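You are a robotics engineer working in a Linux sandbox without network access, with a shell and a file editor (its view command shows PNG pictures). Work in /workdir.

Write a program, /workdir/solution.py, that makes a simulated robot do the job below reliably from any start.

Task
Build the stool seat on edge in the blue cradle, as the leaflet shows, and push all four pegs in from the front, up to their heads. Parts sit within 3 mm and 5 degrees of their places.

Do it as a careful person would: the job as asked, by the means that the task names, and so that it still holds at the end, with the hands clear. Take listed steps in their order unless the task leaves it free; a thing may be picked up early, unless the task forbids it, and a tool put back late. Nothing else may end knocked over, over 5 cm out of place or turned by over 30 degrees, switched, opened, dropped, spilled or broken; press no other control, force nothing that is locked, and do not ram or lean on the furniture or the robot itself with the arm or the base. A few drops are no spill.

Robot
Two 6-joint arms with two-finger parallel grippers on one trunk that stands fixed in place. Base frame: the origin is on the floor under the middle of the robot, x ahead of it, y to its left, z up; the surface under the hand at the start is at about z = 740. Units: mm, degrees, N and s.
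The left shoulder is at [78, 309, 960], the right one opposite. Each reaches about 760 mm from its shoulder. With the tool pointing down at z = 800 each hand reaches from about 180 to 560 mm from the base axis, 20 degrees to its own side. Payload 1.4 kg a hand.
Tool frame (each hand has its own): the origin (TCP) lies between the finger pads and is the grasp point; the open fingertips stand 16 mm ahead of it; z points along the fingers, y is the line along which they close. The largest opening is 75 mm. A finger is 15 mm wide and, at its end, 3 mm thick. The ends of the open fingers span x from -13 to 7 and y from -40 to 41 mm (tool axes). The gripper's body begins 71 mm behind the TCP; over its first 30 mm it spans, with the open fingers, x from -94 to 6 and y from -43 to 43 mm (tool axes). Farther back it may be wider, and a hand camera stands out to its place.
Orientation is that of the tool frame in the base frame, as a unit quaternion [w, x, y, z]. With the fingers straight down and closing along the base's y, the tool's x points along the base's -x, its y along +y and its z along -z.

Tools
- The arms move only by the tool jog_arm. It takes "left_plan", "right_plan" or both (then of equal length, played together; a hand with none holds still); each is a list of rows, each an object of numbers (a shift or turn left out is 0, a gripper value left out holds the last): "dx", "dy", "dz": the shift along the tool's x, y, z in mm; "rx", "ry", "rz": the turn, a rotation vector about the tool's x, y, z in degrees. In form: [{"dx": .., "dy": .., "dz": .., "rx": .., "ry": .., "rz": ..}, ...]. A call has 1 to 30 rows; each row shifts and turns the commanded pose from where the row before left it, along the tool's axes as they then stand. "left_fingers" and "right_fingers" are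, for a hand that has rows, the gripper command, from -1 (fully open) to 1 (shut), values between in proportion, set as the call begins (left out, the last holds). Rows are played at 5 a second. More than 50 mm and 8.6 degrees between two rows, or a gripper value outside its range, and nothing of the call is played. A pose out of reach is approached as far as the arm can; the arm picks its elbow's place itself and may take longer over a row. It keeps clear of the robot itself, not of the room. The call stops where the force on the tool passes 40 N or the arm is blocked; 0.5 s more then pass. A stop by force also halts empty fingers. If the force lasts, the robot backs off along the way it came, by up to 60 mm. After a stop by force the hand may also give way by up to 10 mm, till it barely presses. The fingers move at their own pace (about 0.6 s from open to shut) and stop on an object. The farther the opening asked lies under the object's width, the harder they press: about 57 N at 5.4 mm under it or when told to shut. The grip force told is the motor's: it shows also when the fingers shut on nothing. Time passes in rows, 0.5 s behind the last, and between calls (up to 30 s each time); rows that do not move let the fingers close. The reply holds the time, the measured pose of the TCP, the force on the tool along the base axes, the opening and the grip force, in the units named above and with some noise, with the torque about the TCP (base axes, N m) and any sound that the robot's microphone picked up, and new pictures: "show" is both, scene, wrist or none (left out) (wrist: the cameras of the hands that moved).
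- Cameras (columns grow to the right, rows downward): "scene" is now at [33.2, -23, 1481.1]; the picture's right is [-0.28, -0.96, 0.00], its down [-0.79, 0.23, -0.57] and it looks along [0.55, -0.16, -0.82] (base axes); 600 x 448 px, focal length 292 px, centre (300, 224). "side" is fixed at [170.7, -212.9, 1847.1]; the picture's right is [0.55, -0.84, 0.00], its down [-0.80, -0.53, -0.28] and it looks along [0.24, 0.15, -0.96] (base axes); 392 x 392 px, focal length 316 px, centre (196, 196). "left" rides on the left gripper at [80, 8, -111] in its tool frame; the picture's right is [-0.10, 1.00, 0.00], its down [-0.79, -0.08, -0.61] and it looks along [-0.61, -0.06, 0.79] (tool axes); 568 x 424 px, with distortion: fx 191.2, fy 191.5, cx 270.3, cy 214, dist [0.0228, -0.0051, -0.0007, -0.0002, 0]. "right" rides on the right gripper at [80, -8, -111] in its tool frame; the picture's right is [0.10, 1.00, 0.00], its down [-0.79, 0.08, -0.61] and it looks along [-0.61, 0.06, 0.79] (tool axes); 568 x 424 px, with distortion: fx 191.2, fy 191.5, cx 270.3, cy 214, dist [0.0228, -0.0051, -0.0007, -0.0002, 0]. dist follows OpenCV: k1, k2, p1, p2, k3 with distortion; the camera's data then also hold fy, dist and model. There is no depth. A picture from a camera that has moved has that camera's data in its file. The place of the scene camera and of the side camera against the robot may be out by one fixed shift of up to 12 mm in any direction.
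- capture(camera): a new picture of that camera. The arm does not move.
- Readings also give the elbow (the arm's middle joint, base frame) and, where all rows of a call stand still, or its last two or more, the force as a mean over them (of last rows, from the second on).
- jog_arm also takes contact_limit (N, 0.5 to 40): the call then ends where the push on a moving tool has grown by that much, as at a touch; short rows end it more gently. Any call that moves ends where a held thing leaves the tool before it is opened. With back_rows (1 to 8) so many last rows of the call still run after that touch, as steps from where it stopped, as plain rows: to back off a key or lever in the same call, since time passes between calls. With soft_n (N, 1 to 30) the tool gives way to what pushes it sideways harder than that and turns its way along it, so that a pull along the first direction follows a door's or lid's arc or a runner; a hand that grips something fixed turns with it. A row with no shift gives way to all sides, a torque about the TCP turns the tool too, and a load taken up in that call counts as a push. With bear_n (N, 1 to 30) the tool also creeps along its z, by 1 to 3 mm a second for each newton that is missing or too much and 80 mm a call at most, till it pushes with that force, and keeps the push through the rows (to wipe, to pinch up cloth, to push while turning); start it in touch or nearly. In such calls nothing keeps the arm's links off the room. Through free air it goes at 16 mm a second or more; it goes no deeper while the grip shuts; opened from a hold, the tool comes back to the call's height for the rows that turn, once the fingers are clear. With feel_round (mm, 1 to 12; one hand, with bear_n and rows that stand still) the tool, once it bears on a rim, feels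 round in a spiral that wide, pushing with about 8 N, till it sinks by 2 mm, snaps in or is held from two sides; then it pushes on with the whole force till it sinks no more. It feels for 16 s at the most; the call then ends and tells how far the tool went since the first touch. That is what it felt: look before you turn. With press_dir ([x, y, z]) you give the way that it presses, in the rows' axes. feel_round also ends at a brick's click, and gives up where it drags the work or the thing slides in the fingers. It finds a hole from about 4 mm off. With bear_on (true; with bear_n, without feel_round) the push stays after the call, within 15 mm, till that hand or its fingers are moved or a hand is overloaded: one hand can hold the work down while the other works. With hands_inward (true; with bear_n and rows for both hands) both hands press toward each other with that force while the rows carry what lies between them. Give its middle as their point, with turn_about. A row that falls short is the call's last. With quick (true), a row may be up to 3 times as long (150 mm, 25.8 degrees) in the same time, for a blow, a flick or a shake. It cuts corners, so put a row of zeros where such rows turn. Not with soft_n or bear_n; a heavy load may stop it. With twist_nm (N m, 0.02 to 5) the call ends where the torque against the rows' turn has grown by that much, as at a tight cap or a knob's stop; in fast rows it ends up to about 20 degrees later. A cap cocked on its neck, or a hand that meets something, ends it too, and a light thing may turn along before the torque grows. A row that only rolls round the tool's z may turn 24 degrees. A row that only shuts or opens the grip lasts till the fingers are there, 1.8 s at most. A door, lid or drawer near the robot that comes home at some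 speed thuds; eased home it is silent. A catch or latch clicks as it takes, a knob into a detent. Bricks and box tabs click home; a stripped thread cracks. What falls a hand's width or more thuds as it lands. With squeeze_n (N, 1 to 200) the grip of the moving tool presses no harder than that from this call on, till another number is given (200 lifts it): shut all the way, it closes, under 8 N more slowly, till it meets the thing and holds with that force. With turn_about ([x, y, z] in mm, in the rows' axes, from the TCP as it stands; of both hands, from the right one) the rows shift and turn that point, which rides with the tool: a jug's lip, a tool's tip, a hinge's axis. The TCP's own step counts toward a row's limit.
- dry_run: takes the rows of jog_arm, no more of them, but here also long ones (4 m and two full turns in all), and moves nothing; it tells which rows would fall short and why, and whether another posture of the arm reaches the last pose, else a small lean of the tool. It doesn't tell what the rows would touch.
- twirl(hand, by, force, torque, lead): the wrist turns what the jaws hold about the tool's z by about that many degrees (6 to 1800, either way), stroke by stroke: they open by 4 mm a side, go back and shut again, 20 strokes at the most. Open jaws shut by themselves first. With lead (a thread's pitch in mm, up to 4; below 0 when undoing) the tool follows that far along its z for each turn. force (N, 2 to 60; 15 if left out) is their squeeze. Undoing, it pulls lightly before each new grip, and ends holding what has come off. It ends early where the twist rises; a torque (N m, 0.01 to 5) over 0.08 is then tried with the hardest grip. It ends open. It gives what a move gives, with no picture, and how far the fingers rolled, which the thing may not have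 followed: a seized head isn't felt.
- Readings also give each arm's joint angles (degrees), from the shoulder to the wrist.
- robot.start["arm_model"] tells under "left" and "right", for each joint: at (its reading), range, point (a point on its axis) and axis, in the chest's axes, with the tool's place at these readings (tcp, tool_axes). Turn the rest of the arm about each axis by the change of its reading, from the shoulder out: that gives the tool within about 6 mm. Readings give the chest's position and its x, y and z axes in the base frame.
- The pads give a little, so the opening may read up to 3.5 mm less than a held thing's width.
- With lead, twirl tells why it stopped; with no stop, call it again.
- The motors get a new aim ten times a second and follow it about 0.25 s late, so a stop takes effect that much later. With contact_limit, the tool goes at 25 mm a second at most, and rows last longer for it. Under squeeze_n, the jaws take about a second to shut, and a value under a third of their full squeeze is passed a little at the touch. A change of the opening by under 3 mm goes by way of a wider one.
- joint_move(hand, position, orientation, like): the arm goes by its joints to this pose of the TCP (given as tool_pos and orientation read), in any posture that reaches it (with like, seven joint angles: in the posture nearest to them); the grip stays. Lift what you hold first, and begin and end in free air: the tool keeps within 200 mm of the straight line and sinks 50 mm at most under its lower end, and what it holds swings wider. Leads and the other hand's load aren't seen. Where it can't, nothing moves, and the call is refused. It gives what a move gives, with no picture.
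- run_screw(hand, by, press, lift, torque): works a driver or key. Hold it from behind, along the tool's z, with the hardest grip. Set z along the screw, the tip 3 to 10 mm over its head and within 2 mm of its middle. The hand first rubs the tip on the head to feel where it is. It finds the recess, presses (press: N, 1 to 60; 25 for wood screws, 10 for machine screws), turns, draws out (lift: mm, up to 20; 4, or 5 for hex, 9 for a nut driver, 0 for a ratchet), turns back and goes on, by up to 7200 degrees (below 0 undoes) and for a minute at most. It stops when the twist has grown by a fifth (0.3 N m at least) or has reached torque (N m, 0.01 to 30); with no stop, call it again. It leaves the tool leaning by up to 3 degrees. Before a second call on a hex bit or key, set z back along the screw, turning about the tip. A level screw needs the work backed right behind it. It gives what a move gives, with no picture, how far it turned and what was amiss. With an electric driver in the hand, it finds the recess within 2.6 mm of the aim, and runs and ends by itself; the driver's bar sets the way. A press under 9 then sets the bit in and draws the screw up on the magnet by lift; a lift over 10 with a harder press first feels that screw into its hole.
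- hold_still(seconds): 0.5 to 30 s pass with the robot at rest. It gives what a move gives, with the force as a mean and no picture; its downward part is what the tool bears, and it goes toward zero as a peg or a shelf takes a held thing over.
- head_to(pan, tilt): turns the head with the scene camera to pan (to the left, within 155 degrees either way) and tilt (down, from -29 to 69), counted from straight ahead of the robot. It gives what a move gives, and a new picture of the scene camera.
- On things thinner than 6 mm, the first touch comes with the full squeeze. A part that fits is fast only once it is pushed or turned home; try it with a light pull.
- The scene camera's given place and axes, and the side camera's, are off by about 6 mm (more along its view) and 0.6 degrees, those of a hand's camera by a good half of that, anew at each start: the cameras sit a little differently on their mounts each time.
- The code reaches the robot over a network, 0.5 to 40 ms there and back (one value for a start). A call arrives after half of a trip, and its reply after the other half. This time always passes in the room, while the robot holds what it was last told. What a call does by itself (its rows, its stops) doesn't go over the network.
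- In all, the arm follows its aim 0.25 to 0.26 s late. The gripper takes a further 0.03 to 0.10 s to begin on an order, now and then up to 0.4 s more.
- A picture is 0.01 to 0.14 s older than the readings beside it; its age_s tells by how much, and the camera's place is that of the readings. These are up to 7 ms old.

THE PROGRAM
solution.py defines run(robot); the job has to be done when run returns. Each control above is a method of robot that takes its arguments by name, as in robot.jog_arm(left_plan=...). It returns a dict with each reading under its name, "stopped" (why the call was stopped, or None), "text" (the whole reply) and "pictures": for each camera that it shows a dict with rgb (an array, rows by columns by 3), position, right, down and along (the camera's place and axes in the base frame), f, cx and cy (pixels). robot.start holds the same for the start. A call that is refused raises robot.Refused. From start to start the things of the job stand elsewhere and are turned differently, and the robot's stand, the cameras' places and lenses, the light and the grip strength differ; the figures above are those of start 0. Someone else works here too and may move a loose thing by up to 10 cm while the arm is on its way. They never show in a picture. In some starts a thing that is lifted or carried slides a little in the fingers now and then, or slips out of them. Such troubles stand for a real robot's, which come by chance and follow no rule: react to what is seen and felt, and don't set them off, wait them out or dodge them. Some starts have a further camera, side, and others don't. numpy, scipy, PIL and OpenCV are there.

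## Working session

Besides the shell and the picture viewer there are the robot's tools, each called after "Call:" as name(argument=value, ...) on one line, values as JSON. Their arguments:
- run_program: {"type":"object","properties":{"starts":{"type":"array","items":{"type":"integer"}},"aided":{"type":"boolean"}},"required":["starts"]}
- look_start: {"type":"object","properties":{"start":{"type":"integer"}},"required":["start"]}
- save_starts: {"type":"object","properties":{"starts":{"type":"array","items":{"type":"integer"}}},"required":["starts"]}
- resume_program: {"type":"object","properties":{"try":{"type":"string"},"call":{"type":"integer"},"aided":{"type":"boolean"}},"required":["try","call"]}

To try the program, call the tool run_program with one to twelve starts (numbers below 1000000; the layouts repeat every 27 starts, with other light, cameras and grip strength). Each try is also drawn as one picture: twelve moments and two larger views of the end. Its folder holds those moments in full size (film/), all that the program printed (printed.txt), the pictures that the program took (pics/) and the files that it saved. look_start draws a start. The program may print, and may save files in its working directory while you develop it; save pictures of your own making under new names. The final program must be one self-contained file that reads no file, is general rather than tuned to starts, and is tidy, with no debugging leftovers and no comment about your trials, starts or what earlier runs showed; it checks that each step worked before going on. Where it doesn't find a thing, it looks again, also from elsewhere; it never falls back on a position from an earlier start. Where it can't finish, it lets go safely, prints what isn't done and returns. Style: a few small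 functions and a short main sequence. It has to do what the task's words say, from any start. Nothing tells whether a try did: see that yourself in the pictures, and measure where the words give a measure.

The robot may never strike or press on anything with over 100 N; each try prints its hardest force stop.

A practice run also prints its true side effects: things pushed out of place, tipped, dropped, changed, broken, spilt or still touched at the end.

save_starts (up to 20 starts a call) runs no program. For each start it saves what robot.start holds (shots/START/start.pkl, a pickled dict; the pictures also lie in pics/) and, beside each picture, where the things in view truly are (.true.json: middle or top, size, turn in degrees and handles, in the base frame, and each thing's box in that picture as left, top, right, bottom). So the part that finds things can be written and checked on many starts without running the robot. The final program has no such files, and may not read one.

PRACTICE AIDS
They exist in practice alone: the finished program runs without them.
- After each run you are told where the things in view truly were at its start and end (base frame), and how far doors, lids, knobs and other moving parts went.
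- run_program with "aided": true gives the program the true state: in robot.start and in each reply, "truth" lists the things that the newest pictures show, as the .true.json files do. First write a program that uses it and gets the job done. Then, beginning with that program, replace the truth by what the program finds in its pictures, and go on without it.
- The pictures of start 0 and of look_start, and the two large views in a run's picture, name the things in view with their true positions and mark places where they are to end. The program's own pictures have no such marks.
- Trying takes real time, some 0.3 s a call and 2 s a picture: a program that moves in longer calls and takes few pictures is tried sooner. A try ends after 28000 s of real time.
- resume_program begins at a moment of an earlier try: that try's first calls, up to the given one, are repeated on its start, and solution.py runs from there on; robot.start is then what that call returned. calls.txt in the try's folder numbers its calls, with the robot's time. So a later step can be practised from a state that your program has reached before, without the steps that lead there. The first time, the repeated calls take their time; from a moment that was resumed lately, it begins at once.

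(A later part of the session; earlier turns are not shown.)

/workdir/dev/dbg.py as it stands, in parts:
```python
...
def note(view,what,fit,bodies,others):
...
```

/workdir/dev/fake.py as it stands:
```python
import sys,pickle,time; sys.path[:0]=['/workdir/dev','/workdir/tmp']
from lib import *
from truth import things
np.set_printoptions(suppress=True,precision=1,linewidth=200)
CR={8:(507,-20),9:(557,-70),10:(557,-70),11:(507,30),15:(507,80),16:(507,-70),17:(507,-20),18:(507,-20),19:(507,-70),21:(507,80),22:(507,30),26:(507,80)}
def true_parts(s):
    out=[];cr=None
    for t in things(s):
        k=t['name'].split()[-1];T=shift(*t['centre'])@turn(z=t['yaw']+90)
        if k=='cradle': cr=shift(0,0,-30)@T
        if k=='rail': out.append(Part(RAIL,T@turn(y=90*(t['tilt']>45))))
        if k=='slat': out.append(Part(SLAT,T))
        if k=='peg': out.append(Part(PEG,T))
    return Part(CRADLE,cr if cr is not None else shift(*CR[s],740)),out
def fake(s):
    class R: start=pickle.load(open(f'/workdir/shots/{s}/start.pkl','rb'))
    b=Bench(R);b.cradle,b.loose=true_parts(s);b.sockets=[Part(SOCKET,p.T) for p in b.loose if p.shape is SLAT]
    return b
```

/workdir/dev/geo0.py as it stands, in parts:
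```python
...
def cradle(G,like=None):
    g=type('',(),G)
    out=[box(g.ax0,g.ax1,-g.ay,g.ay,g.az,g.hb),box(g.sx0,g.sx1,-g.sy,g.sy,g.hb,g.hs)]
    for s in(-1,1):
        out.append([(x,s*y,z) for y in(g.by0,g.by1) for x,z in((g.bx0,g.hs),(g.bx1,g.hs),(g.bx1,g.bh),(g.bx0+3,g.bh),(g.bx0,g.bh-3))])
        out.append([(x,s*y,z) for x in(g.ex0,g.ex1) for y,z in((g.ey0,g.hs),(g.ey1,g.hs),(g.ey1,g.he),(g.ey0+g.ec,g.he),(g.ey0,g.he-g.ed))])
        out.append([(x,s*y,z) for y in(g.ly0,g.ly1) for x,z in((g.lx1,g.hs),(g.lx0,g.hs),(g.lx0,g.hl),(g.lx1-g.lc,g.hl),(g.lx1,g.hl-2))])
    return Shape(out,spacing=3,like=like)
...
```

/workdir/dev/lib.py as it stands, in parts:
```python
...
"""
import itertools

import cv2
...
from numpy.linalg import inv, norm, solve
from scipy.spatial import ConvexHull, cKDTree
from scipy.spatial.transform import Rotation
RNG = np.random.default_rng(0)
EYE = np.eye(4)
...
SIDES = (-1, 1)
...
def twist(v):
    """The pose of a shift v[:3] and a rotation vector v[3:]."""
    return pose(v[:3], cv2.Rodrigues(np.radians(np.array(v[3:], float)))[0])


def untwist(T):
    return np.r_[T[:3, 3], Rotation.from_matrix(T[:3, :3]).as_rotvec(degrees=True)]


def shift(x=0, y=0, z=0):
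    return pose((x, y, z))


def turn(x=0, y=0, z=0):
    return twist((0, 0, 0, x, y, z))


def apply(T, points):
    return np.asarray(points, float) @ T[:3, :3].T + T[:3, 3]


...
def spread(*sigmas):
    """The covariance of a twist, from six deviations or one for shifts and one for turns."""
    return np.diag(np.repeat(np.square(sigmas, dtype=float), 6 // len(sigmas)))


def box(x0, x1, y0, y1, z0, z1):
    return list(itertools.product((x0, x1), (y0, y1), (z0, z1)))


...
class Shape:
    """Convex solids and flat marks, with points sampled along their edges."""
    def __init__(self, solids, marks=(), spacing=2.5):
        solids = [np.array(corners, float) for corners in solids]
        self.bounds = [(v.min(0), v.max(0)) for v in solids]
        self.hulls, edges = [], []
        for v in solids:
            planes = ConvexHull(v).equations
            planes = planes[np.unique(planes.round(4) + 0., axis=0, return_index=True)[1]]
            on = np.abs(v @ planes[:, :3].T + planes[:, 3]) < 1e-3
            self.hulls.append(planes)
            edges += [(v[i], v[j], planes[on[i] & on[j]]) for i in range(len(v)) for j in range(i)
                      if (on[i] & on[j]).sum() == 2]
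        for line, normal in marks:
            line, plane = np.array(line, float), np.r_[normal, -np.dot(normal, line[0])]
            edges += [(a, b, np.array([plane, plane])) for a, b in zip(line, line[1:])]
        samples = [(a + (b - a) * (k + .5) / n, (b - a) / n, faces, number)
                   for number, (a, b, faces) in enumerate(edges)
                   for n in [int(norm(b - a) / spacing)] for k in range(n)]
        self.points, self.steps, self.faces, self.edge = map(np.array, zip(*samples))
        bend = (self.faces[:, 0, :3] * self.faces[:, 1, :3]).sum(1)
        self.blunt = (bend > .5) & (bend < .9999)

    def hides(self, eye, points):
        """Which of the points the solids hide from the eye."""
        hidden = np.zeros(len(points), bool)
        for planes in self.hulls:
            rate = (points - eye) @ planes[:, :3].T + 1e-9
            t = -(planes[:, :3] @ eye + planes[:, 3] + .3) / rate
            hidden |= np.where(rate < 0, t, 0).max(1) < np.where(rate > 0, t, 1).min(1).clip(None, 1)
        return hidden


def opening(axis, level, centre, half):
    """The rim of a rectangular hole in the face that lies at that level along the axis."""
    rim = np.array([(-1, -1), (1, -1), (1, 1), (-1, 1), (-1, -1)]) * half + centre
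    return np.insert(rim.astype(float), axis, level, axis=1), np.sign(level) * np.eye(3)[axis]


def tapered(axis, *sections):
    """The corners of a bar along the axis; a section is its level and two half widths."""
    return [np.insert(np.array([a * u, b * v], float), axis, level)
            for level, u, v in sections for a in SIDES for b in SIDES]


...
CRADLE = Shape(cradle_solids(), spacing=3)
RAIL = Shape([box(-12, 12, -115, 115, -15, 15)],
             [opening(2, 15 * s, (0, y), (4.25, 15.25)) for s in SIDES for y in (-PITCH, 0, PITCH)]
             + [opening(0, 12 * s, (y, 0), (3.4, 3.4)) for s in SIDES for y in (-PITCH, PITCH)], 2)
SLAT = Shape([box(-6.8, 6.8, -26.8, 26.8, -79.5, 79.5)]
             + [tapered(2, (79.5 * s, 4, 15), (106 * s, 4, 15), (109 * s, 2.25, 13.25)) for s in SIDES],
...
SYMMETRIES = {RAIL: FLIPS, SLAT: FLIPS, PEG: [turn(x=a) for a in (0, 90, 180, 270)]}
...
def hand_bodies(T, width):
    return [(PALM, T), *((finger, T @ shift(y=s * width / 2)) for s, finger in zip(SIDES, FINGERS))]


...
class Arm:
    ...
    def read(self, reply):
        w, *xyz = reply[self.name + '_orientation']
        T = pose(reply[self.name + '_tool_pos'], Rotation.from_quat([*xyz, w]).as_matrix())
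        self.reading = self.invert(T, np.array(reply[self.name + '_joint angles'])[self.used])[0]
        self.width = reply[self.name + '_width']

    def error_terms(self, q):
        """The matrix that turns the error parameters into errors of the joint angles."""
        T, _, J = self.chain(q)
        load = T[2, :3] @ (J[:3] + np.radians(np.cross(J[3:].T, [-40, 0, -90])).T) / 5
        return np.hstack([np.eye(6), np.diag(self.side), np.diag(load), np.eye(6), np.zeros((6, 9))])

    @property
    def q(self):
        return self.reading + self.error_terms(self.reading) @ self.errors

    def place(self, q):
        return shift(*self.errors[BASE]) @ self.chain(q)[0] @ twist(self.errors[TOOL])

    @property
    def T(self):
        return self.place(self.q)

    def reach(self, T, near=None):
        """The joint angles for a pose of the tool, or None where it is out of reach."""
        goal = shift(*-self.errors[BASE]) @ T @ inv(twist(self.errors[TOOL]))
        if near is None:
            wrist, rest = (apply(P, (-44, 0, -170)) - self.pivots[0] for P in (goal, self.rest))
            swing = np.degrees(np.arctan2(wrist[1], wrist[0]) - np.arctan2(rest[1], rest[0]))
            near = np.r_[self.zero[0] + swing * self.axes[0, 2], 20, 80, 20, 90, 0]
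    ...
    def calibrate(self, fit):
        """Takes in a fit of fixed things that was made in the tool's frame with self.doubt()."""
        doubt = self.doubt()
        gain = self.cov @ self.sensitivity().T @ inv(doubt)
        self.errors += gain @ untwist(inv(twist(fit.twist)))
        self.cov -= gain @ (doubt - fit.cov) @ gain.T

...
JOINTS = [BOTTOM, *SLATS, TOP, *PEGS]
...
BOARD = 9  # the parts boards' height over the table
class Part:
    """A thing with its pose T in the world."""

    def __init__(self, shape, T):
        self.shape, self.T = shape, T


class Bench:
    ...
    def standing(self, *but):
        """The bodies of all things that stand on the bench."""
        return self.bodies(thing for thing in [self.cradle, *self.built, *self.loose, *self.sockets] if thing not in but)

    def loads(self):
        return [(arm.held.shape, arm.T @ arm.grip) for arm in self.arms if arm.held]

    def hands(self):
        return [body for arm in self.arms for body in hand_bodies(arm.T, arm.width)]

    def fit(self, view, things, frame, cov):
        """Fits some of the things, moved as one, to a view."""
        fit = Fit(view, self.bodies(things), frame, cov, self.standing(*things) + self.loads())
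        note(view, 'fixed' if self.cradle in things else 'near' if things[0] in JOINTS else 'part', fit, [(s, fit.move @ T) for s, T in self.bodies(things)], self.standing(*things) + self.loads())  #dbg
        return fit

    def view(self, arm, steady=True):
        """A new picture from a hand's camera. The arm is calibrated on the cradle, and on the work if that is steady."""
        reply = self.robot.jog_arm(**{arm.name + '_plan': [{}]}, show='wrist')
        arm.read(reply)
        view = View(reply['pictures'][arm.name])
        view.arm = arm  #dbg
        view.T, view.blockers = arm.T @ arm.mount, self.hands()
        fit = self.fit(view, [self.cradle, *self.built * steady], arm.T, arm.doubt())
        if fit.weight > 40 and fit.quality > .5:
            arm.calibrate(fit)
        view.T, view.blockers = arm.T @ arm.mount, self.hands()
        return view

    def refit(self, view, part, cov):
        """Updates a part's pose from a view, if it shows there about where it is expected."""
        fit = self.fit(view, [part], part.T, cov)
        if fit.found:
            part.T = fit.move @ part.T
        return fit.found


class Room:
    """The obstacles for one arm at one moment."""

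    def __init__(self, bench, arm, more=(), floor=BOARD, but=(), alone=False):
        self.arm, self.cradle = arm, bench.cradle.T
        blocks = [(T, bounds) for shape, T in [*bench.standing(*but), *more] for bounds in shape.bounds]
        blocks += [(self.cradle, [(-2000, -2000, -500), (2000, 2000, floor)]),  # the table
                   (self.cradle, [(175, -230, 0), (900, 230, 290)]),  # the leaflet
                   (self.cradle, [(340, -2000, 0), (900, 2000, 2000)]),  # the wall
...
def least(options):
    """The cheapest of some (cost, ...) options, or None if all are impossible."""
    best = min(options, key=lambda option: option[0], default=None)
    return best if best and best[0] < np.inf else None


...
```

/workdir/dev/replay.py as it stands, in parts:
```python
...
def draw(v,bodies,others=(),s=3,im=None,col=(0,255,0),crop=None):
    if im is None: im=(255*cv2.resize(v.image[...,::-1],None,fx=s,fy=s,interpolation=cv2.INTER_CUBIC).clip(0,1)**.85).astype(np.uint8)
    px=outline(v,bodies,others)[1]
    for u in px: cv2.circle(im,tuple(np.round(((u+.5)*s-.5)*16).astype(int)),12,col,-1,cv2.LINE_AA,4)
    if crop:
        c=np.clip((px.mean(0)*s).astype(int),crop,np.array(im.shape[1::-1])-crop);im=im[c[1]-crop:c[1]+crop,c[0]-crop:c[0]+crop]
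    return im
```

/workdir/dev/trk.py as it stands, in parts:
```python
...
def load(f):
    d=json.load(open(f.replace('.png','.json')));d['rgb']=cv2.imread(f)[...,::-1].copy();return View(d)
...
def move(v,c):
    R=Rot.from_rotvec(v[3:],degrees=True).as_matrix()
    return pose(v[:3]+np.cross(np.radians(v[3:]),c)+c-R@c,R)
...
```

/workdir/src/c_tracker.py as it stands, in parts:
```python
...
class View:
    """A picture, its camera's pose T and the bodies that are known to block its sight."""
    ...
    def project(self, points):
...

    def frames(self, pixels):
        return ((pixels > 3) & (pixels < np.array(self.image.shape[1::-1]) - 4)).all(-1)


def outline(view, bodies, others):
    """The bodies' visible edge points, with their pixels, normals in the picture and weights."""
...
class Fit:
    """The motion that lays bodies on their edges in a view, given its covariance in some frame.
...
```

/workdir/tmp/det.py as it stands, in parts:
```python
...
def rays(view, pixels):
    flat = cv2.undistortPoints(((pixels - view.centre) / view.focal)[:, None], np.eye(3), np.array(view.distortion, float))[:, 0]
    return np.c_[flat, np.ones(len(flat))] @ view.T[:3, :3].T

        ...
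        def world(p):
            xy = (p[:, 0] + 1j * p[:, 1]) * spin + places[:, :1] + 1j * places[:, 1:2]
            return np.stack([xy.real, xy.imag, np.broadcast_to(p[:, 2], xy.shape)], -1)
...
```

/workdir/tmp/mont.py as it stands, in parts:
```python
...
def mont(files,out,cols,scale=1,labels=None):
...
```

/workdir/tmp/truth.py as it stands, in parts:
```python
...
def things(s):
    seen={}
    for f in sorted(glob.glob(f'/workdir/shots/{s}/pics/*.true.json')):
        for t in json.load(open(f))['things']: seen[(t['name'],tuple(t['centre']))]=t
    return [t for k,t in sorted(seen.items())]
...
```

```bash
cd /workdir && python3 - <<'EOF'
s=open('src/b_shapes.py').read()
s=s.replace("""        self.bounds = [(v.min(0), v.max(0)) for v in solids]
""","""        self.bounds = [(v.min(0), v.max(0)) for v in solids]
""")
s=s.replace("""        bend = (self""","""        self.size = norm(self.points, axis=1).max()
        bend = (self""")
old=s[s.index("SLAT = Shape"):s.index("FLIPS =")]
new='''SLAT_SOLIDS = [box(-6.8, 6.8, -26.8, 26.8, -79.5, 79.5),
               *(tapered(2, (79.5 * s, 4, 15), (106 * s, 4, 15), (109 * s, 2.25, 13.25)) for s in SIDES)]
SLAT_HOLES = [opening(0, 4 * s, (0, z), (3.65, 3.65)) for s in SIDES for z in (-95, 95)]
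SOCKET_SOLID = box(-21, 21, -32, 32, -110, -81)
SLAT, SOCKET = Shape(SLAT_SOLIDS, SLAT_HOLES, 1.5), Shape([SOCKET_SOLID])
STORED_SLAT = Shape([*SLAT_SOLIDS[::2], SOCKET_SOLID], SLAT_HOLES[1::2])
PEG = Shape([box(-22.5, -.7, -6.55, 6.55, -6.55, 6.55), tapered(0, (-.7, 3, 3), (19.5, 3, 3), (22.5, 1.5, 1.5))],
            spacing=1)
'''
s=s.replace(old,new)
open('src/b_shapes.py','w').write(s)

s=open('src/c_tracker.py').read()
s=s.replace("""    def frames(self, pixels):""",'''    def rays(self, pixels):
        flat = ((pixels - self.centre) / self.focal)[:, None]
        flat = cv2.undistortPoints(flat, np.eye(3), np.array(self.distortion, float))[:, 0]
        return np.c_[flat, np.ones(len(flat))] @ self.T[:3, :3].T

    @functools.cached_property
    def grain(self):
        """Per pixel a complex number: twice the direction of the edge there, and up to 1 for its clearness."""
        smooth = cv2.GaussianBlur(self.image, (0, 0), .7)
        down, right = np.gradient(smooth - .5 * smooth.mean(2, keepdims=True), axis=(0, 1))
        field = gaussian_filter(((down - 1j * right) ** 2).sum(2) / (smooth.mean(2) + .05) ** 2, .9)
        return field / (np.abs(field) + TAU)

    @functools.cached_property
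    def tint(self):
        """Per pixel the logarithms of red over green, of green over blue, and of green."""
        return np.log(cv2.GaussianBlur(self.image, (0, 0), 1) + .002) @ [[1, 0, 0], [-1, 1, 1], [0, -1, 0]]

    def at(self, field, pixels):
        column, row = np.moveaxis(np.rint(pixels * self.frames(pixels)[..., None]).astype(int), -1, 0)
        return field[row, column]

    def frames(self, pixels):''')
open('src/c_tracker.py','w').write(s)
s=open('src/a_geometry.py').read()
s=s.replace("import itertools\n","import functools\nimport itertools\n").replace("from scipy.spatial import Conv","from scipy.ndimage import gaussian_filter\nfrom scipy.spatial import Conv")
open('src/a_geometry.py','w').write(s)

s=open('src/e_bench.py').read()
s=s.replace('''    """A thing with its pose T in the world."""

    def __init__(self, shape, T):
        self.shape, self.T = shape, T
''','''    """A thing with its pose T in the world, and the covariance of that pose along the world's axes."""

    def __init__(self, shape, T, cov=None):
        self.shape, self.T, self.cov = shape, T, cov
''')
old=s[s.index("    def fit(self, view, things"):s.index("class Room:")]
new='''    def fit(self, view, things, frame, cov):
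        """Fits some of the things, moved as one, to a view; from many starts if they may be far off."""
        starts = [0, *RNG.normal(size=(min(80, int(np.trace(cov[:3, :3]) / 15)), 6))] if self.cradle in things else [0]
        bodies, others = self.bodies(things), self.standing(*things) + self.loads()
        fit = max((Fit(view, bodies, frame, cov, others, start=start) for start in starts), key=lambda fit: fit.quality)
        note(view, 'fixed' if self.cradle in things else 'near' if things[0] in JOINTS else 'part', fit, [(s, fit.move @ T) for s, T in self.bodies(things)], self.standing(*things) + self.loads())  #dbg
        return fit

    def view(self, arm, steady=True):
        """A new picture from a hand's camera. The arm is calibrated on the cradle, and on the work if that is steady."""
        reply = self.robot.jog_arm(**{arm.name + '_plan': [{}]}, show='wrist')
        arm.read(reply)
        view = View(reply['pictures'][arm.name])
        view.arm = arm  #dbg
        view.T, view.blockers = arm.T @ arm.mount, self.hands()
        fit = self.fit(view, [self.cradle, *self.built * steady], arm.T, arm.doubt())
        if fit.weight > 40 and fit.quality > (.5 if arm.errors.any() else .73):
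            arm.calibrate(fit)
        view.T, view.blockers = arm.T @ arm.mount, self.hands()
        return view

    def refit(self, view, part):
        """Updates a part's pose from a view, if it shows there about where it is expected."""
        frame, doubt = shift(*part.T[:3, 3]), part.cov + spread(1, .4)
        depth = np.r_[(view.T - frame)[:3, 3], 0, 0, 0] * .8 / part.shape.size  # apparent size is a poor measure of it
        total = doubt + np.outer(depth, depth)
        fit, gain = self.fit(view, [part], frame, total), doubt @ inv(total)
        if fit.found:
            part.T = frame @ twist(gain @ fit.twist) @ inv(frame) @ part.T
            part.cov = doubt - gain @ (total - fit.cov) @ gain.T
        return fit.found


'''
s=s.replace(old,new)
open('src/e_bench.py','w').write(s)
EOF
cat > src/f_finding.py <<'EOF'


# ---------------------------------------------------------------- finding things

TAU = .002  #dbg
TABLE = 740
# For each kind of thing: what is seen of it and how that rests on a surface; its tint and the spread of that.
RESTS = {CRADLE: [(CRADLE, EYE)],
         RAIL: [(RAIL, shift(z=15)), (RAIL, shift(z=12) @ turn(y=90))],
         SLAT: [(STORED_SLAT, shift(z=110)), (SLAT, shift(z=7) @ turn(y=90))],
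         PEG: [(PEG, shift(z=7))]}
TINTS = {CRADLE: ((-.1, -.16, -.55), (.15, .15, .6)), RAIL: ((.16, .35, -.25), (.14, .15, .4)),
         SLAT: ((.16, .25, -.4), (.11, .14, .4)), PEG: ((.44, .53, -.62), (.16, .18, .5))}


def core(shape):
    """Some points well inside a shape's main solid."""
    low, high = shape.bounds[0]
    return (low + high) / 2 + (high - low) * np.array(list(itertools.product((-.3, .3), (-.4, -.15, .15, .4), (-.3, .3))))


def resemblance(view, kind, pixels, along, weights, inner):
    """How well outlines, and the tint within them, match the picture. All directions of edge count alike."""
    way = np.exp(2j * np.angle(along))
    main = (weights * way).sum(-1, keepdims=True) / (weights.sum(-1, keepdims=True) + 1e-9)
    weights = weights * (1 - BAL * (way * main.conj()).real) + 1e-9
    edges = (weights * view.frames(pixels) * (view.at(view.grain, pixels) * way.conj()).real).sum(-1) / weights.sum(-1)
    tint, width = TINTS[kind]
    off = (((view.at(view.tint, inner) - tint) / width) ** 2).sum(-1)
    return edges * np.sqrt((view.frames(inner) / (1 + off ** 3)).mean(-1))
BAL = .9  #dbg


def placed(points, places):
    """The points, laid down at each of some places (x, y, z, turn in radians)."""
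    flat = points[..., :2] @ (1, 1j) * np.exp(1j * places[:, 3:]) + places[:, :1] + 1j * places[:, 1:2]
    return np.stack([flat.real, flat.imag, points[..., 2] + places[:, 2:3]], -1)


def guess_places(view, points, steps, levels, count=200000):
    """Places that put one of these level edges on an edge in the picture."""
    eye, pixels = view.T[:3, 3], np.argwhere(np.abs(view.grain) > .4)[:, ::-1]
    along = np.exp(.5j * np.angle(view.at(view.grain, pixels)))
    i, k, z = RNG.integers(len(pixels), size=count), RNG.integers(len(points), size=count), RNG.choice(levels, count)
    a, b = ((eye[:2] + ray[:, :2] * ((points[k, 2] + z - eye[2]) / ray[:, 2].clip(None, -1e-3))[:, None]) @ (1, 1j)
            for ray in (view.rays(pixels + step)[i] for step in (0, np.c_[along.real, along.imag])))
    yaw = np.angle((b - a) * RNG.choice(SIDES, count) / (steps[k, :2] @ (1, 1j)))
    flat = a - points[k, :2] @ (1, 1j) * np.exp(1j * yaw)
    return np.c_[flat.real, flat.imag, z, yaw]


def candidates(view, kind, shape, rest, levels, possible):
    """The poses in which a resting shape looks most like something in the view."""
    points, steps, faces = apply(rest, shape.points), shape.steps @ rest[:3, :3].T, shape.faces @ inv(rest)

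    def rate(places, some):
        eye = placed((view.T[:3, 3] - places[:, :3])[:, None], places * (0, 0, 0, -1))[:, 0]
        facing = (np.einsum('nk,sfk->nsf', eye, faces[some, :, :3]) + faces[some, :, 3] > 0).any(2)
        a, b, inner = (view.project(placed(p, places)) for p in (points[some], (points + steps)[some], apply(rest, core(shape))))
        along = (b - a) @ (1, 1j)
        return resemblance(view, kind, a, along, facing * np.abs(along), inner)

    upper = (np.abs(steps[:, 2]) < .01) & (faces[..., 2] > .5).any(1)
    places = guess_places(view, points[upper], steps[upper], levels)
    places = places[possible(places[:, :3])][:40000]
    for samples, keep, jitter in ((50, 300, 4), (150, 150, 2), (300, 150, 0)):
        some = RNG.choice(len(points), samples)
        places = places[np.argsort(-np.concatenate([rate(chunk, some) for chunk in np.array_split(places, 10)]))]
        places = places[np.sort(np.unique(places // (8, 8, 99, .3), axis=0, return_index=True)[1])][:keep]
        if jitter:
            places = np.repeat(places, 10, 0)
            places += jitter * RNG.normal(size=places.shape) * (1, 1, 0, 1 / shape.size) * (np.arange(len(places)) % 10 > 0)[:, None]
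    apart = [p for i, p in enumerate(places) if (norm(places[:i, :2] - p[:2], axis=1) > 15).all()]
    return [shift(*p[:3]) @ turn(z=np.degrees(p[3])) @ rest for p in apart[:8]]


def confirm(bench, view, kind, shape, T):
    """Fits a candidate to the view. Gives how much it then resembles what is there, and the fitted part."""
    part = Part(shape, T, spread(4, 4, 4, *[min(1.5, 60 / shape.size + .7 * (kind is RAIL))] * 2, 160 / shape.size))
    if not bench.refit(view, part):
        return 0, part
    _, pixels, normals, weights = outline(view, [(shape, part.T)], bench.standing() + bench.loads())
    whole = outline(Bare(view), [(shape, part.T)], [])[3].sum()
    score = resemblance(view, kind, pixels, normals @ (1j, -1), weights, view.project(apply(part.T, core(shape))))
    return score * min(1, 2 * weights.sum() / whole), part
EOF
python3 - <<'EOF'
s=open('/workdir/src/f_finding.py').read()
s=s.replace("""    whole = outline(Bare(view), [(shape, part.T)], [])[3].sum()
""","").replace("min(1, 2 * weights.sum() / whole)","min(1, 4 * len(pixels) / len(shape.points))")
open('/workdir/src/f_finding.py','w').write(s)
EOF
sed -i 's/^TAU = .002  #dbg/TAU = .002/; s/^BAL = .9  #dbg/BAL = .9/' src/f_finding.py; python3 dev/build.py
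cat > tmp/det3.py <<'EOF'
import sys,pickle,time,glob; sys.path[:0]=['/workdir/dev','/workdir/tmp']
import lib
from lib import *
from mont import mont
from fake import true_parts,fake
from replay import draw
np.set_printoptions(suppress=True,precision=2,linewidth=200)
lib.note=lambda *a:None
DATA=pickle.load(open('/workdir/tmp/survey.pkl','rb'))
def views_of(s):
    d=DATA[s];cr,parts=true_parts(s)
    v0=View(d['scene2']);T=cr.T
    f=max((Fit(v0,[(CRADLE,T)],T,spread(10,10,8,.5,.5,1),start=RNG.normal(size=6)) for _ in range(10)),key=lambda f:f.quality);v0.T=shift(*-(f.move@T-T)[:3,3])@v0.T
    views=[('S',v0)]
    for n,w in zip('LR',d['wrist']):
        v=View(w);v.T=w['T'];v.blockers=hand_bodies(w['hand'],75);views.append((n,v))
    return views
def job(s):
  rows=[]
  b=fake(s);parts=b.loose;b.loose=[];b.sockets=[];cr=b.cradle
  def possible(p):
      x,y,z=apply(inv(cr.T),p).T;return (x>-200)&(x<np.where(abs(y)<230,170,300))&(abs(y)<580)&((z>15)==((abs(x)<70)&(abs(y)<140)))
  for n,v in views_of(s):
    for kind,k0 in((RAIL,'rail'),(SLAT,'slat'),(PEG,'peg')):
        if kind is PEG and n=='S': continue
        for r,(shape,rest) in enumerate(RESTS[kind]):
            for T in candidates(v,kind,shape,rest,740+np.array([0,9,9,20]),possible):
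                i0=min(range(len(parts)),key=lambda i:norm(parts[i].T[:3,3]-T[:3,3]))
                b.loose=[p for i,p in enumerate(parts) if i!=i0 and p.shape is SLAT and kind is SLAT]
                sc,P=confirm(b,v,kind,shape,T);T=P.T
                e=min(((norm(p.T[:3,3]-T[:3,3]),min(norm(untwist(inv(p.T@S)@T)[3:]) for S in SYMMETRIES[kind]),i) for i,p in enumerate(parts) if p.shape is kind))
                rows.append(dict(s=s,n=n,k=k0+str(r),sc=sc,e=e,T=T))
  return rows
if __name__=='__main__':
    from multiprocessing import Pool
    pickle.dump(sum(Pool(2).map(job,list(DATA)),[]),open('/workdir/tmp/rows.pkl','wb'))
EOF
cat > tmp/rows.py <<'EOF'
import pickle,numpy as np
np.set_printoptions(suppress=True,precision=2,linewidth=220)
R=pickle.load(open('/workdir/tmp/rows.pkl','rb'))
for k in sorted({x['k'] for x in R}):
  for n in('S','LR'):
    r=[x for x in R if x['k']==k and x['n'] in n]
    if not r: continue
    T=[x for x in r if x['e'][0]<16 and x['e'][1]<15];F=[x for x in r if x['e'][0]>dict(peg0=40,slat0=30).get(k,110)];N=[x for x in r if not any(x is y for y in T+F)]
    best={}
    for x in T: best[x['s'],x['e'][2]]=max(best.get((x['s'],x['e'][2]),0),x['sc'])
    f=lambda L,m:' '.join(f"{x['sc']:.2f}[{x['s']}{x['n']}]" for x in sorted(L,key=lambda x:-x['sc'])[:m])
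    print(k,n,'true',len(best),' '.join(f'{v:.2f}[{a[0]}]' for a,v in sorted(best.items(),key=lambda t:t[1])[:8]),'med %.2f'%np.median(list(best.values()) or [0]),'\n    false',f(F,5),'| near',f(N,4),'| err',np.percentile([x['e'][:2] for x in T] or [(0,0)],[50,95],axis=0).ravel())
EOF
export OMP_NUM_THREADS=1 OPENBLAS_NUM_THREADS=1; time python3 tmp/det3.py && python3 tmp/rows.py
```

```text
peg0 LR true 42 0.24[10] 0.31[3] 0.33[0] 0.35[22] 0.36[0] 0.39[15] 0.39[21] 0.41[19] med 0.47 
    false 0.34[21L] 0.16[15L] 0.00[3L] 0.00[3L] 0.00[3L] | near 0.39[21L] 0.38[2L] 0.36[13L] 0.35[21R] | err [ 1.96  0.6  13.1   7.55]
rail0 S true 21 0.00[3] 0.27[10] 0.27[2] 0.29[10] 0.31[4] 0.34[13] 0.37[4] 0.38[3] med 0.41 
    false 0.00[3S] 0.00[3S] 0.00[3S] 0.00[3S] 0.00[3S] | near 0.44[15S] 0.32[21S] 0.31[21S] 0.30[21S] | err [ 4.66  0.87 10.7   3.41]
rail0 LR true 20 0.22[22] 0.33[0] 0.35[2] 0.41[10] 0.50[3] 0.51[10] 0.57[3] 0.57[4] med 0.64 
    false 0.13[22R] 0.13[15L] 0.00[3L] 0.00[3L] 0.00[3L] | near 0.54[13R] 0.41[15R] 0.40[21R] 0.38[13R] | err [2.24 1.35 7.45 4.16]
rail1 S true 1 0.56[15] med 0.56 
    false 0.28[13S] 0.22[19S] 0.21[10S] 0.20[19S] 0.00[3S] | near 0.63[21S] 0.44[21S] 0.43[15S] 0.42[13S] | err [12.44  0.94 12.44  0.94]
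rail1 LR true 1 0.63[15] med 0.63 
    false 0.32[10R] 0.20[15L] 0.20[15L] 0.17[22L] 0.15[15L] | near 0.51[15R] 0.50[4R] 0.49[13R] 0.46[13R] | err [3.22 1.67 3.22 1.67]
slat0 S true 33 0.38[21] 0.38[4] 0.40[4] 0.41[21] 0.41[10] 0.42[2] 0.43[7] 0.45[10] med 0.49 
    false 0.00[3S] 0.00[3S] 0.00[3S] 0.00[0S] 0.00[0S] | near 0.31[22S] 0.21[19S] | err [ 4.09  1.19 14.68  4.17]
slat0 LR true 28 0.33[2] 0.34[4] 0.35[13] 0.39[21] 0.41[13] 0.41[7] 0.45[0] 0.45[10] med 0.53 
    false 0.40[15L] 0.36[7R] 0.35[15L] 0.34[0L] 0.34[15L] | near 0.49[7L] 0.38[10L] 0.38[3L] 0.34[2L] | err [ 2.91  1.36 11.97  6.75]
slat1 S true 0  med 0.00 
    false 0.32[4S] 0.32[7S] 0.29[22S] 0.26[15S] 0.25[4S] | near 0.00[3S] 0.00[0S] 0.00[19S] 0.00[2S] | err [0. 0. 0. 0.]
slat1 LR true 0  med 0.00 
    false 0.37[21L] 0.34[21L] 0.31[21L] 0.24[7L] 0.20[15R] | near 0.42[15L] 0.18[15L] 0.10[4L] 0.00[10L] | err [0. 0. 0. 0.]
real	1m9.712s
user	2m8.238s
sys	0m0.327s
```

```bash
cd /workdir && cat > tmp/rows2.py <<'EOF'
import pickle,numpy as np,itertools
R=pickle.load(open('/workdir/tmp/rows.pkl','rb'))
for kind in('rail','peg'):
  out=[]
  for key in sorted({(x['s'],x['n']=='S',x['e'][2]) for x in R if x['k'].startswith(kind) and x['e'][0]<40}):
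    r=[x for x in R if x['k'].startswith(kind) and (x['s'],x['n']=='S',x['e'][2])==key and x['e'][0]<110]
    t=max([x['sc'] for x in r if x['e'][0]<16 and x['e'][1]<15]+[0]);w=max([x for x in r if not(x['e'][0]<16 and x['e'][1]<15)],key=lambda x:x['sc'],default=None)
    if w and w['sc']>t-.06: out.append(f"{key[0]}{'S' if key[1] else 'W'} {t:.2f}<{w['sc']:.2f}({w['k'][-1]} {w['e'][0]:.0f}mm {w['e'][1]:.0f}d)")
  print(kind,*out,sep='; ')
EOF
python3 tmp/rows2.py; cat > tmp/show.py <<'EOF'
from det3 import *
R=pickle.load(open('/workdir/tmp/rows.pkl','rb'));ims=[]
for s,k in ((22,'rail0'),(0,'rail0'),(13,'rail0'),(10,'peg0'),(21,'peg0'),(3,'peg0')):
    V=dict(views_of(s));best={}
    for x in R:
        if x['s']==s and x['k']==k and x['n']!='S' and x['e'][0]<16 and x['e'][1]<15 and x['sc']>best.get(x['e'][2],dict(sc=0))['sc']: best[x['e'][2]]=x
    x=min(best.values(),key=lambda x:x['sc']);v=V[x['n']]
    im=draw(v,[(RAIL if k[0]=='r' else PEG,x['T'])],s=3 if k[0]=='r' else 10,crop=220)[::-1,::-1].copy();cv2.putText(im,f"{s} {x['sc']:.2f} {x['e'][0]:.0f}",(5,25),0,.8,(255,0,0),2);ims.append(im)
mont(ims,'/workdir/tmp/m.jpg',3)
EOF
python3 tmp/show.py
```

```text
rail; 4S 0.37<0.35(1 21mm 90d); 10S 0.29<0.27(1 5mm 90d); 10S 0.27<0.28(1 20mm 90d); 13S 0.34<0.29(1 4mm 90d); 21S 0.66<0.63(1 4mm 90d); 22W 0.22<0.19(1 14mm 90d)
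peg; 7W 0.00<0.00(0 94mm 6d); 10W 0.00<0.00(0 88mm 131d)
```

View /workdir/tmp/m.jpg

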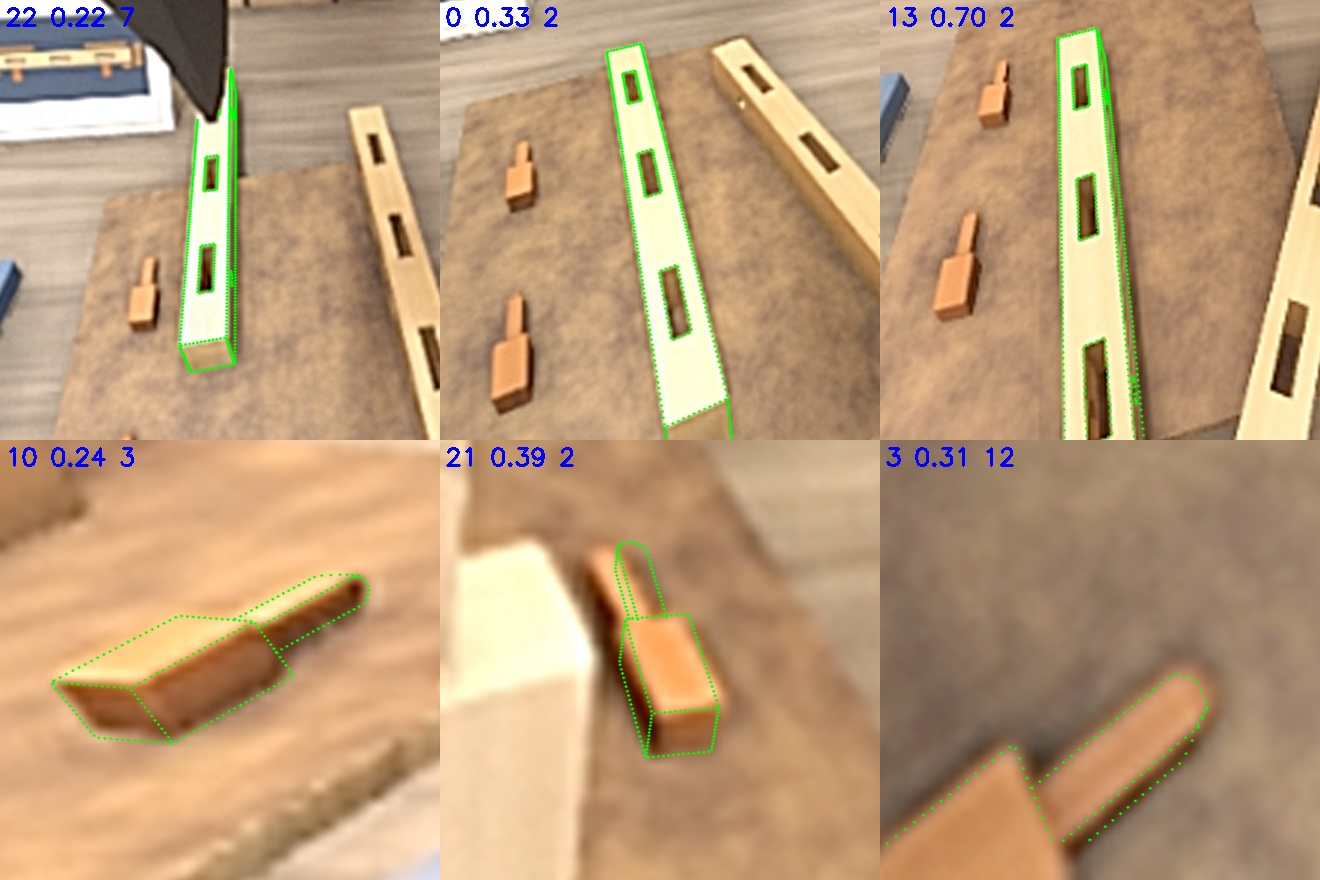

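```bash
cd /workdir
python3 - <<'EOF'
s=open('/workdir/src/c_tracker.py').read()
s=s.replace("(np.abs(field) + TAU)","(np.abs(field) + .002)")
open('/workdir/src/c_tracker.py','w').write(s)
s=open('/workdir/src/b_shapes.py').read()
s=s.replace('''    def hides(self, eye, points):''','''    @property
    def core(self):
        """Some points well inside the main solid."""
        low, high = self.bounds[0]
        return (low + high) / 2 + (high - low) * np.array(list(itertools.product((-.3, .3), (-.4, -.15, .15, .4), (-.3, .3))))

    def holds(self, points):
        return np.any([(points @ planes[:, :3].T + planes[:, 3] < 0).all(1) for planes in self.hulls], 0)

    def hides(self, eye, points):''')
open('/workdir/src/b_shapes.py','w').write(s)
s=open('/workdir/src/e_bench.py').read()
s=s.replace('''    def hands(self):''','''    def missing(self, shape):
        """How many parts of a shape are not accounted for."""
        known = [*self.built, *self.loose, *(arm.held for arm in self.arms if arm.held)]
        return sum(joint.shape is shape for joint in JOINTS) - sum(thing.shape is shape for thing in known)

    def hands(self):''')
open('/workdir/src/e_bench.py','w').write(s)
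EOF
cat > src/f_finding.py <<'EOF'


# ---------------------------------------------------------------- finding things

TABLE = 740
# Each kind of part: what is seen of it at rest, and its pose over the surface.
RESTS = [(SLAT, STORED_SLAT, shift(z=110)), (SLAT, SLAT, shift(z=7) @ turn(y=90)),
         (RAIL, RAIL, shift(z=15)), (RAIL, RAIL, shift(z=12) @ turn(y=90)), (PEG, PEG, shift(z=7))]
# The tint of each thing, and how much that varies with the light.
TINTS = {CRADLE: ((-.1, -.16, -.55), (.16, .16, .6)), RAIL: ((.12, .31, -.22), (.18, .2, .45)),
         SLAT: ((.15, .25, -.38), (.13, .16, .45)), PEG: ((.42, .52, -.55), (.18, .2, .55))}
TINTS[STORED_SLAT] = TINTS[SLAT]


def resemblance(view, shape, pixels, along, weights, inner):
    """How well outlines, lengthwise and crosswise alike, and the tint within them match the picture."""
    way = np.exp(2j * np.angle(along))
    share = .5 + .5 * np.cos(np.angle(way) - np.angle((weights * way).sum(-1, keepdims=True)))
    match = view.frames(pixels) * (view.at(view.grain, pixels) * way.conj()).real
    lengthwise, crosswise = ((w * match).sum(-1) / (w.sum(-1) + 1e-9) for w in (weights * share, weights * (1 - share)))
    tint, width = TINTS[shape]
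    off = (((view.at(view.tint, inner) - tint) / width) ** 2).sum(-1)
    return np.sqrt(lengthwise.clip(0) * (crosswise + .1).clip(0) * (view.frames(inner) / (1 + off ** 3)).mean(-1))


def likeness(bench, view, part):
    """How much the view shows the part where it is thought to be, apart from what other things hide."""
    _, pixels, normals, weights = outline(view, [(part.shape, part.T)], bench.standing(part) + bench.loads())
    score = resemblance(view, part.shape, pixels, normals @ (1j, -1), weights, view.project(apply(part.T, part.shape.core)))
    return score * min(1, 4 * len(pixels) / len(part.shape.points))


def placed(points, places):
    """The points, laid down at each of some places (x, y, z, turn in radians)."""
    flat = points[..., :2] @ (1, 1j) * np.exp(1j * places[:, 3:]) + places[:, :1] + 1j * places[:, 1:2]
    return np.stack([flat.real, flat.imag, points[..., 2] + places[:, 2:3]], -1)


def guess_places(view, points, steps, levels, count=200000):
    """Places that put one of these level edge points on an edge in the picture."""
    eye, pixels = view.T[:3, 3], np.argwhere(np.abs(view.grain) > .4)[:, ::-1]
    along = np.exp(.5j * np.angle(view.at(view.grain, pixels)))
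    i, k, z = RNG.integers(len(pixels), size=count), RNG.integers(len(points), size=count), RNG.choice(levels, count)
    a, b = ((eye[:2] + ray[:, :2] * ((points[k, 2] + z - eye[2]) / ray[:, 2].clip(None, -1e-3))[:, None]) @ (1, 1j)
            for ray in (view.rays(pixels + step)[i] for step in (0, np.c_[along.real, along.imag])))
    yaw = np.angle((b - a) * RNG.choice(SIDES, count) / (steps[k, :2] @ (1, 1j)))
    flat = a - points[k, :2] @ (1, 1j) * np.exp(1j * yaw)
    return np.c_[flat.real, flat.imag, z, yaw]


def candidates(view, shape, rest, levels, possible):
    """The few poses in which a shape at rest looks most like something in the view."""
    points, steps, faces = apply(rest, shape.points), shape.steps @ rest[:3, :3].T, shape.faces @ inv(rest)

    def rate(places, some):
        eye = placed((view.T[:3, 3] - places[:, :3])[:, None], places * (0, 0, 0, -1))[:, 0]
        facing = (np.einsum('nk,sfk->nsf', eye, faces[some, :, :3]) + faces[some, :, 3] > 0).any(2)
        a, b, inner = (view.project(placed(p, places)) for p in (points[some], (points + steps)[some], apply(rest, shape.core)))
        return resemblance(view, shape, a, (b - a) @ (1, 1j), facing * norm(b - a, axis=2), inner)

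    upper = (np.abs(steps[:, 2]) < .01) & (faces[..., 2] > .5).any(1)
    places = guess_places(view, points[upper], steps[upper], levels)
    places = places[possible(places[:, :3])][:40000]
    for samples, jitter in ((60, 4), (150, 2), (300, 0)):
        some = RNG.choice(len(points), samples)
        scores = np.concatenate([rate(places[i:i + 4000], some) for i in range(0, len(places), 4000)] + [[]])
        places = places[np.argsort(-scores)[:(scores > .1).sum()]]
        places = places[np.sort(np.unique(places // (8, 8, 99, .3), axis=0, return_index=True)[1])][:250]
        places = np.vstack([places, *(places + jitter * RNG.normal(size=places.shape) * (1, 1, 0, 1 / shape.size)
                                      for _ in range(9 * (jitter > 0)))])
    apart = [p for i, p in enumerate(places) if (norm(places[:i, :2] - p[:2], axis=1) > 15).all()]
    return [shift(*p[:3]) @ turn(z=np.degrees(p[3])) @ rest for p in apart[:7]]


def resting(shape):
    """The covariance of the pose of a part that has only been glimpsed at rest."""
    return spread(5, 5, 4, *[1.5 if shape is RAIL else .7] * 2, 1.5 + 120 / shape.size)


def sightings(bench, view):
    """Whatever in a view might be a loose part."""
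    def on_bench(points):
        x, y, z = apply(inv(bench.cradle.T), points).T
        over_cradle = (np.abs(x) < 70) & (np.abs(y) < 140)
        return (x > -200) & (x < np.where(np.abs(y) < 230, 170, 320)) & (np.abs(y) < 600) & ((z > BOARD + 5) == over_cradle)

    found = [(view, kind, Part(shape, T, resting(shape))) for kind, shape, rest in RESTS if bench.needs(kind)
             and (kind is not PEG or view.T[2, 3] < TABLE + 550)
             for T in candidates(view, shape, rest, TABLE + np.array([0, BOARD, BOARD, 20]), on_bench)]
    for _, _, part in found:
        bench.refit(view, part)
    return found


def take_stock(bench, options):
    """Takes the likeliest sightings that don't overlap for the loose parts."""
    bench.loose = []
    while True:
        taken = bench.bodies([bench.cradle, *bench.built, *bench.loose])
        options = [(view, kind, part) for view, kind, part in options if bench.missing(kind) > 0
                   and not any(shape.holds(apply(inv(T) @ part.T, part.shape.core)).any() for shape, T in taken)]
        best = least((-likeness(bench, view, part), view, kind, part) for view, kind, part in options)
        if not best or -best[0] < .27:
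            return
        _, view, kind, part = best
        bench.loose.append(Part(kind, part.T, part.cov))
        bench.loose[-1].score = -best[0]  #dbg
        bench.refit(view, bench.loose[-1])
        if part.shape is STORED_SLAT:
            bench.sockets = [Part(SOCKET, part.T), *(p for p in bench.sockets if norm(p.T - part.T, axis=0)[3] > 40)]
EOF
python3 - <<'EOF'
s=open('/workdir/src/e_bench.py').read()
s=s.replace('''    def missing(self, shape):''','''    def needs(self, shape):
        return any(joint.shape is shape and joint not in self.built for joint in JOINTS)

    def missing(self, shape):''')
open('/workdir/src/e_bench.py','w').write(s)
EOF
python3 dev/build.py; sed -i 's/^        bench.loose\[-1\].score = -best\[0\]  #dbg/&/' dev/lib.py
cat > tmp/det4.py <<'EOF'
from det3 import *
def job(s):
    b=fake(s);parts=b.loose;b.loose=[];b.sockets=[];t=time.time();out=[];O=[]
    for n,v in views_of(s):
        b.loose=[];O+=sightings(b,v)
        if n=='L': continue
        take_stock(b,O);o=[]
        for P in b.loose:
            e=min(((norm(p.T[:3,3]-P.T[:3,3]),min(norm(untwist(inv(p.T@S)@P.T)[3:]) for S in SYMMETRIES[P.shape]),i) for i,p in enumerate(parts) if p.shape is P.shape))
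            o.append({RAIL:'r',SLAT:'s',PEG:'p'}[P.shape]+f'{P.score:.2f}'[1:]+(f'(!{e[0]:.0f},{e[1]:.0f})' if e[0]>9 or e[1]>5 else ''))
        out.append(' '.join(sorted(o)))
    b.missing=lambda k:1;take_stock(b,O)
    F=[{RAIL:'r',SLAT:'s',PEG:'p'}[P.shape]+f'{P.score:.2f}'[1:] for P in b.loose if min(norm(p.T[:3,3]-P.T[:3,3]) for p in parts if p.shape is P.shape)>25]
    return f'{s} {time.time()-t:.0f}s '+' | '.join(out)+' | F '+' '.join(F[:4])
if __name__=='__main__':
    from multiprocessing import Pool
    print(*Pool(2).map(job,list(DATA)),sep='\n')
EOF
export OMP_NUM_THREADS=1 OPENBLAS_NUM_THREADS=1; time python3 tmp/det4.py
```

```text
3 23s r.31(!613,54) r.37(!9,1) s.54 s.56 s.61 | p.28(!6,178) p.49 p.53 p.58 r.57 r.66(!777,96) s.59 s.61 s.69 | F r.66 s.29
0 22s r.36 r.49 s.55(!10,1) s.56(!10,1) s.60 | p.44 p.49 p.54 p.62 r.63 r.66 s.55(!10,1) s.56(!10,1) s.60 | F s.35 s.35 r.62 r.34
10 24s r.37 r.42(!666,17) s.45 s.50(!12,1) s.52 | p.27(!337,54) p.28(!366,51) p.41 p.46 r.47 r.69 s.47 s.50(!12,1) s.69 | F r.42 s.36 r.34 r.30
13 20s r.55 r.56 s.55 s.58(!18,2) s.59(!11,0) | p.44(!2,8) p.52(!12,2) p.54 p.60(!10,0) r.80 r.87 s.56 s.58(!18,2) s.66 | F r.53 s.28
15 20s r.58(!14,1) r.74 s.54 s.57 s.60 | p.35(!12,13) p.45 p.48(!11,1) p.54 r.62 r.76 s.53 s.57 s.68 | F r.38 s.37 s.37 r.36
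19 21s r.48 r.59(!11,2) s.47 s.48(!3,6) s.62 | p.41(!9,1) p.52(!11,1) p.53 p.63 r.84 r.86 s.52 s.57 s.83 | F r.38 p.36 p.36 s.34
2 20s r.34(!509,116) r.59 s.42(!3,6) s.51(!10,2) s.63(!11,2) | p.44(!11,1) p.57 p.58(!12,1) r.43(!6,7) r.59 s.42(!3,6) s.43(!623,6) s.64 | F s.43 r.34 s.32 s.30
21 21s r.66 r.68 s.47(!11,1) s.48(!13,1) s.56 | p.46 p.46(!11,0) p.52(!10,0) p.53 r.70 r.77 s.47 s.48(!13,1) s.74 | F p.42 s.35 r.33 p.32
22 22s r.46(!10,1) r.56 s.48 s.49 s.56 | p.44 p.50 p.60 p.64(!11,1) r.56 r.73 s.53 s.63(!12,3) s.73 | F r.49 r.44 s.36 s.33
4 20s r.51 r.57 s.49 s.50(!3,6) s.56 | p.47 p.51 p.51(!1,5) p.54 r.75 r.77 s.49 s.49(!3,6) s.65 | F r.44 p.36 s.35 s.33
7 21s r.49 r.52(!17,1) s.48 s.56 s.58 | p.49(!11,0) p.49(!11,0) p.57(!11,0) r.63 r.64 s.48 s.55(!18,2) s.70 | F s.41 r.37
real	2m6.483s
user	3m49.032s
sys	0m2.570s
```

```bash
cd /workdir && cat > tmp/det5.py <<'EOF'
from det3 import *
def job(s):
    b=fake(s);parts=b.loose;b.loose=[];b.sockets=[];O=[];out=[]
    for n,v in views_of(s): O+=sightings(b,v)
    b.missing=lambda k:1;take_stock(b,O)
    for P in b.loose:
        if P.score>.34 and min(norm(p.T[:3,3]-P.T[:3,3]) for p in parts if p.shape is P.shape)>25:
            v,k,p=min(O,key=lambda o:norm(o[2].T-P.T))
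            im=draw(v,[(p.shape,p.T)],s=3,crop=150)
            if v.T[2,3]<1300: im=im[::-1,::-1].copy()
            cv2.putText(im,f"{s} {P.score:.2f} {apply(inv(b.cradle.T),P.T[:3,3]).round()}",(5,20),0,.55,(255,0,0),2);out.append((P.score,im))
    return out
if __name__=='__main__':
    from multiprocessing import Pool
    mont([im for s,im in sorted(sum(Pool(2).map(job,[3,0,10,13,2,21,22,4]),[]),key=lambda t:-t[0])[:18]],'/workdir/tmp/m.jpg',6)
EOF
export OMP_NUM_THREADS=1 OPENBLAS_NUM_THREADS=1; python3 tmp/det5.py
```

```text
(no output)
```

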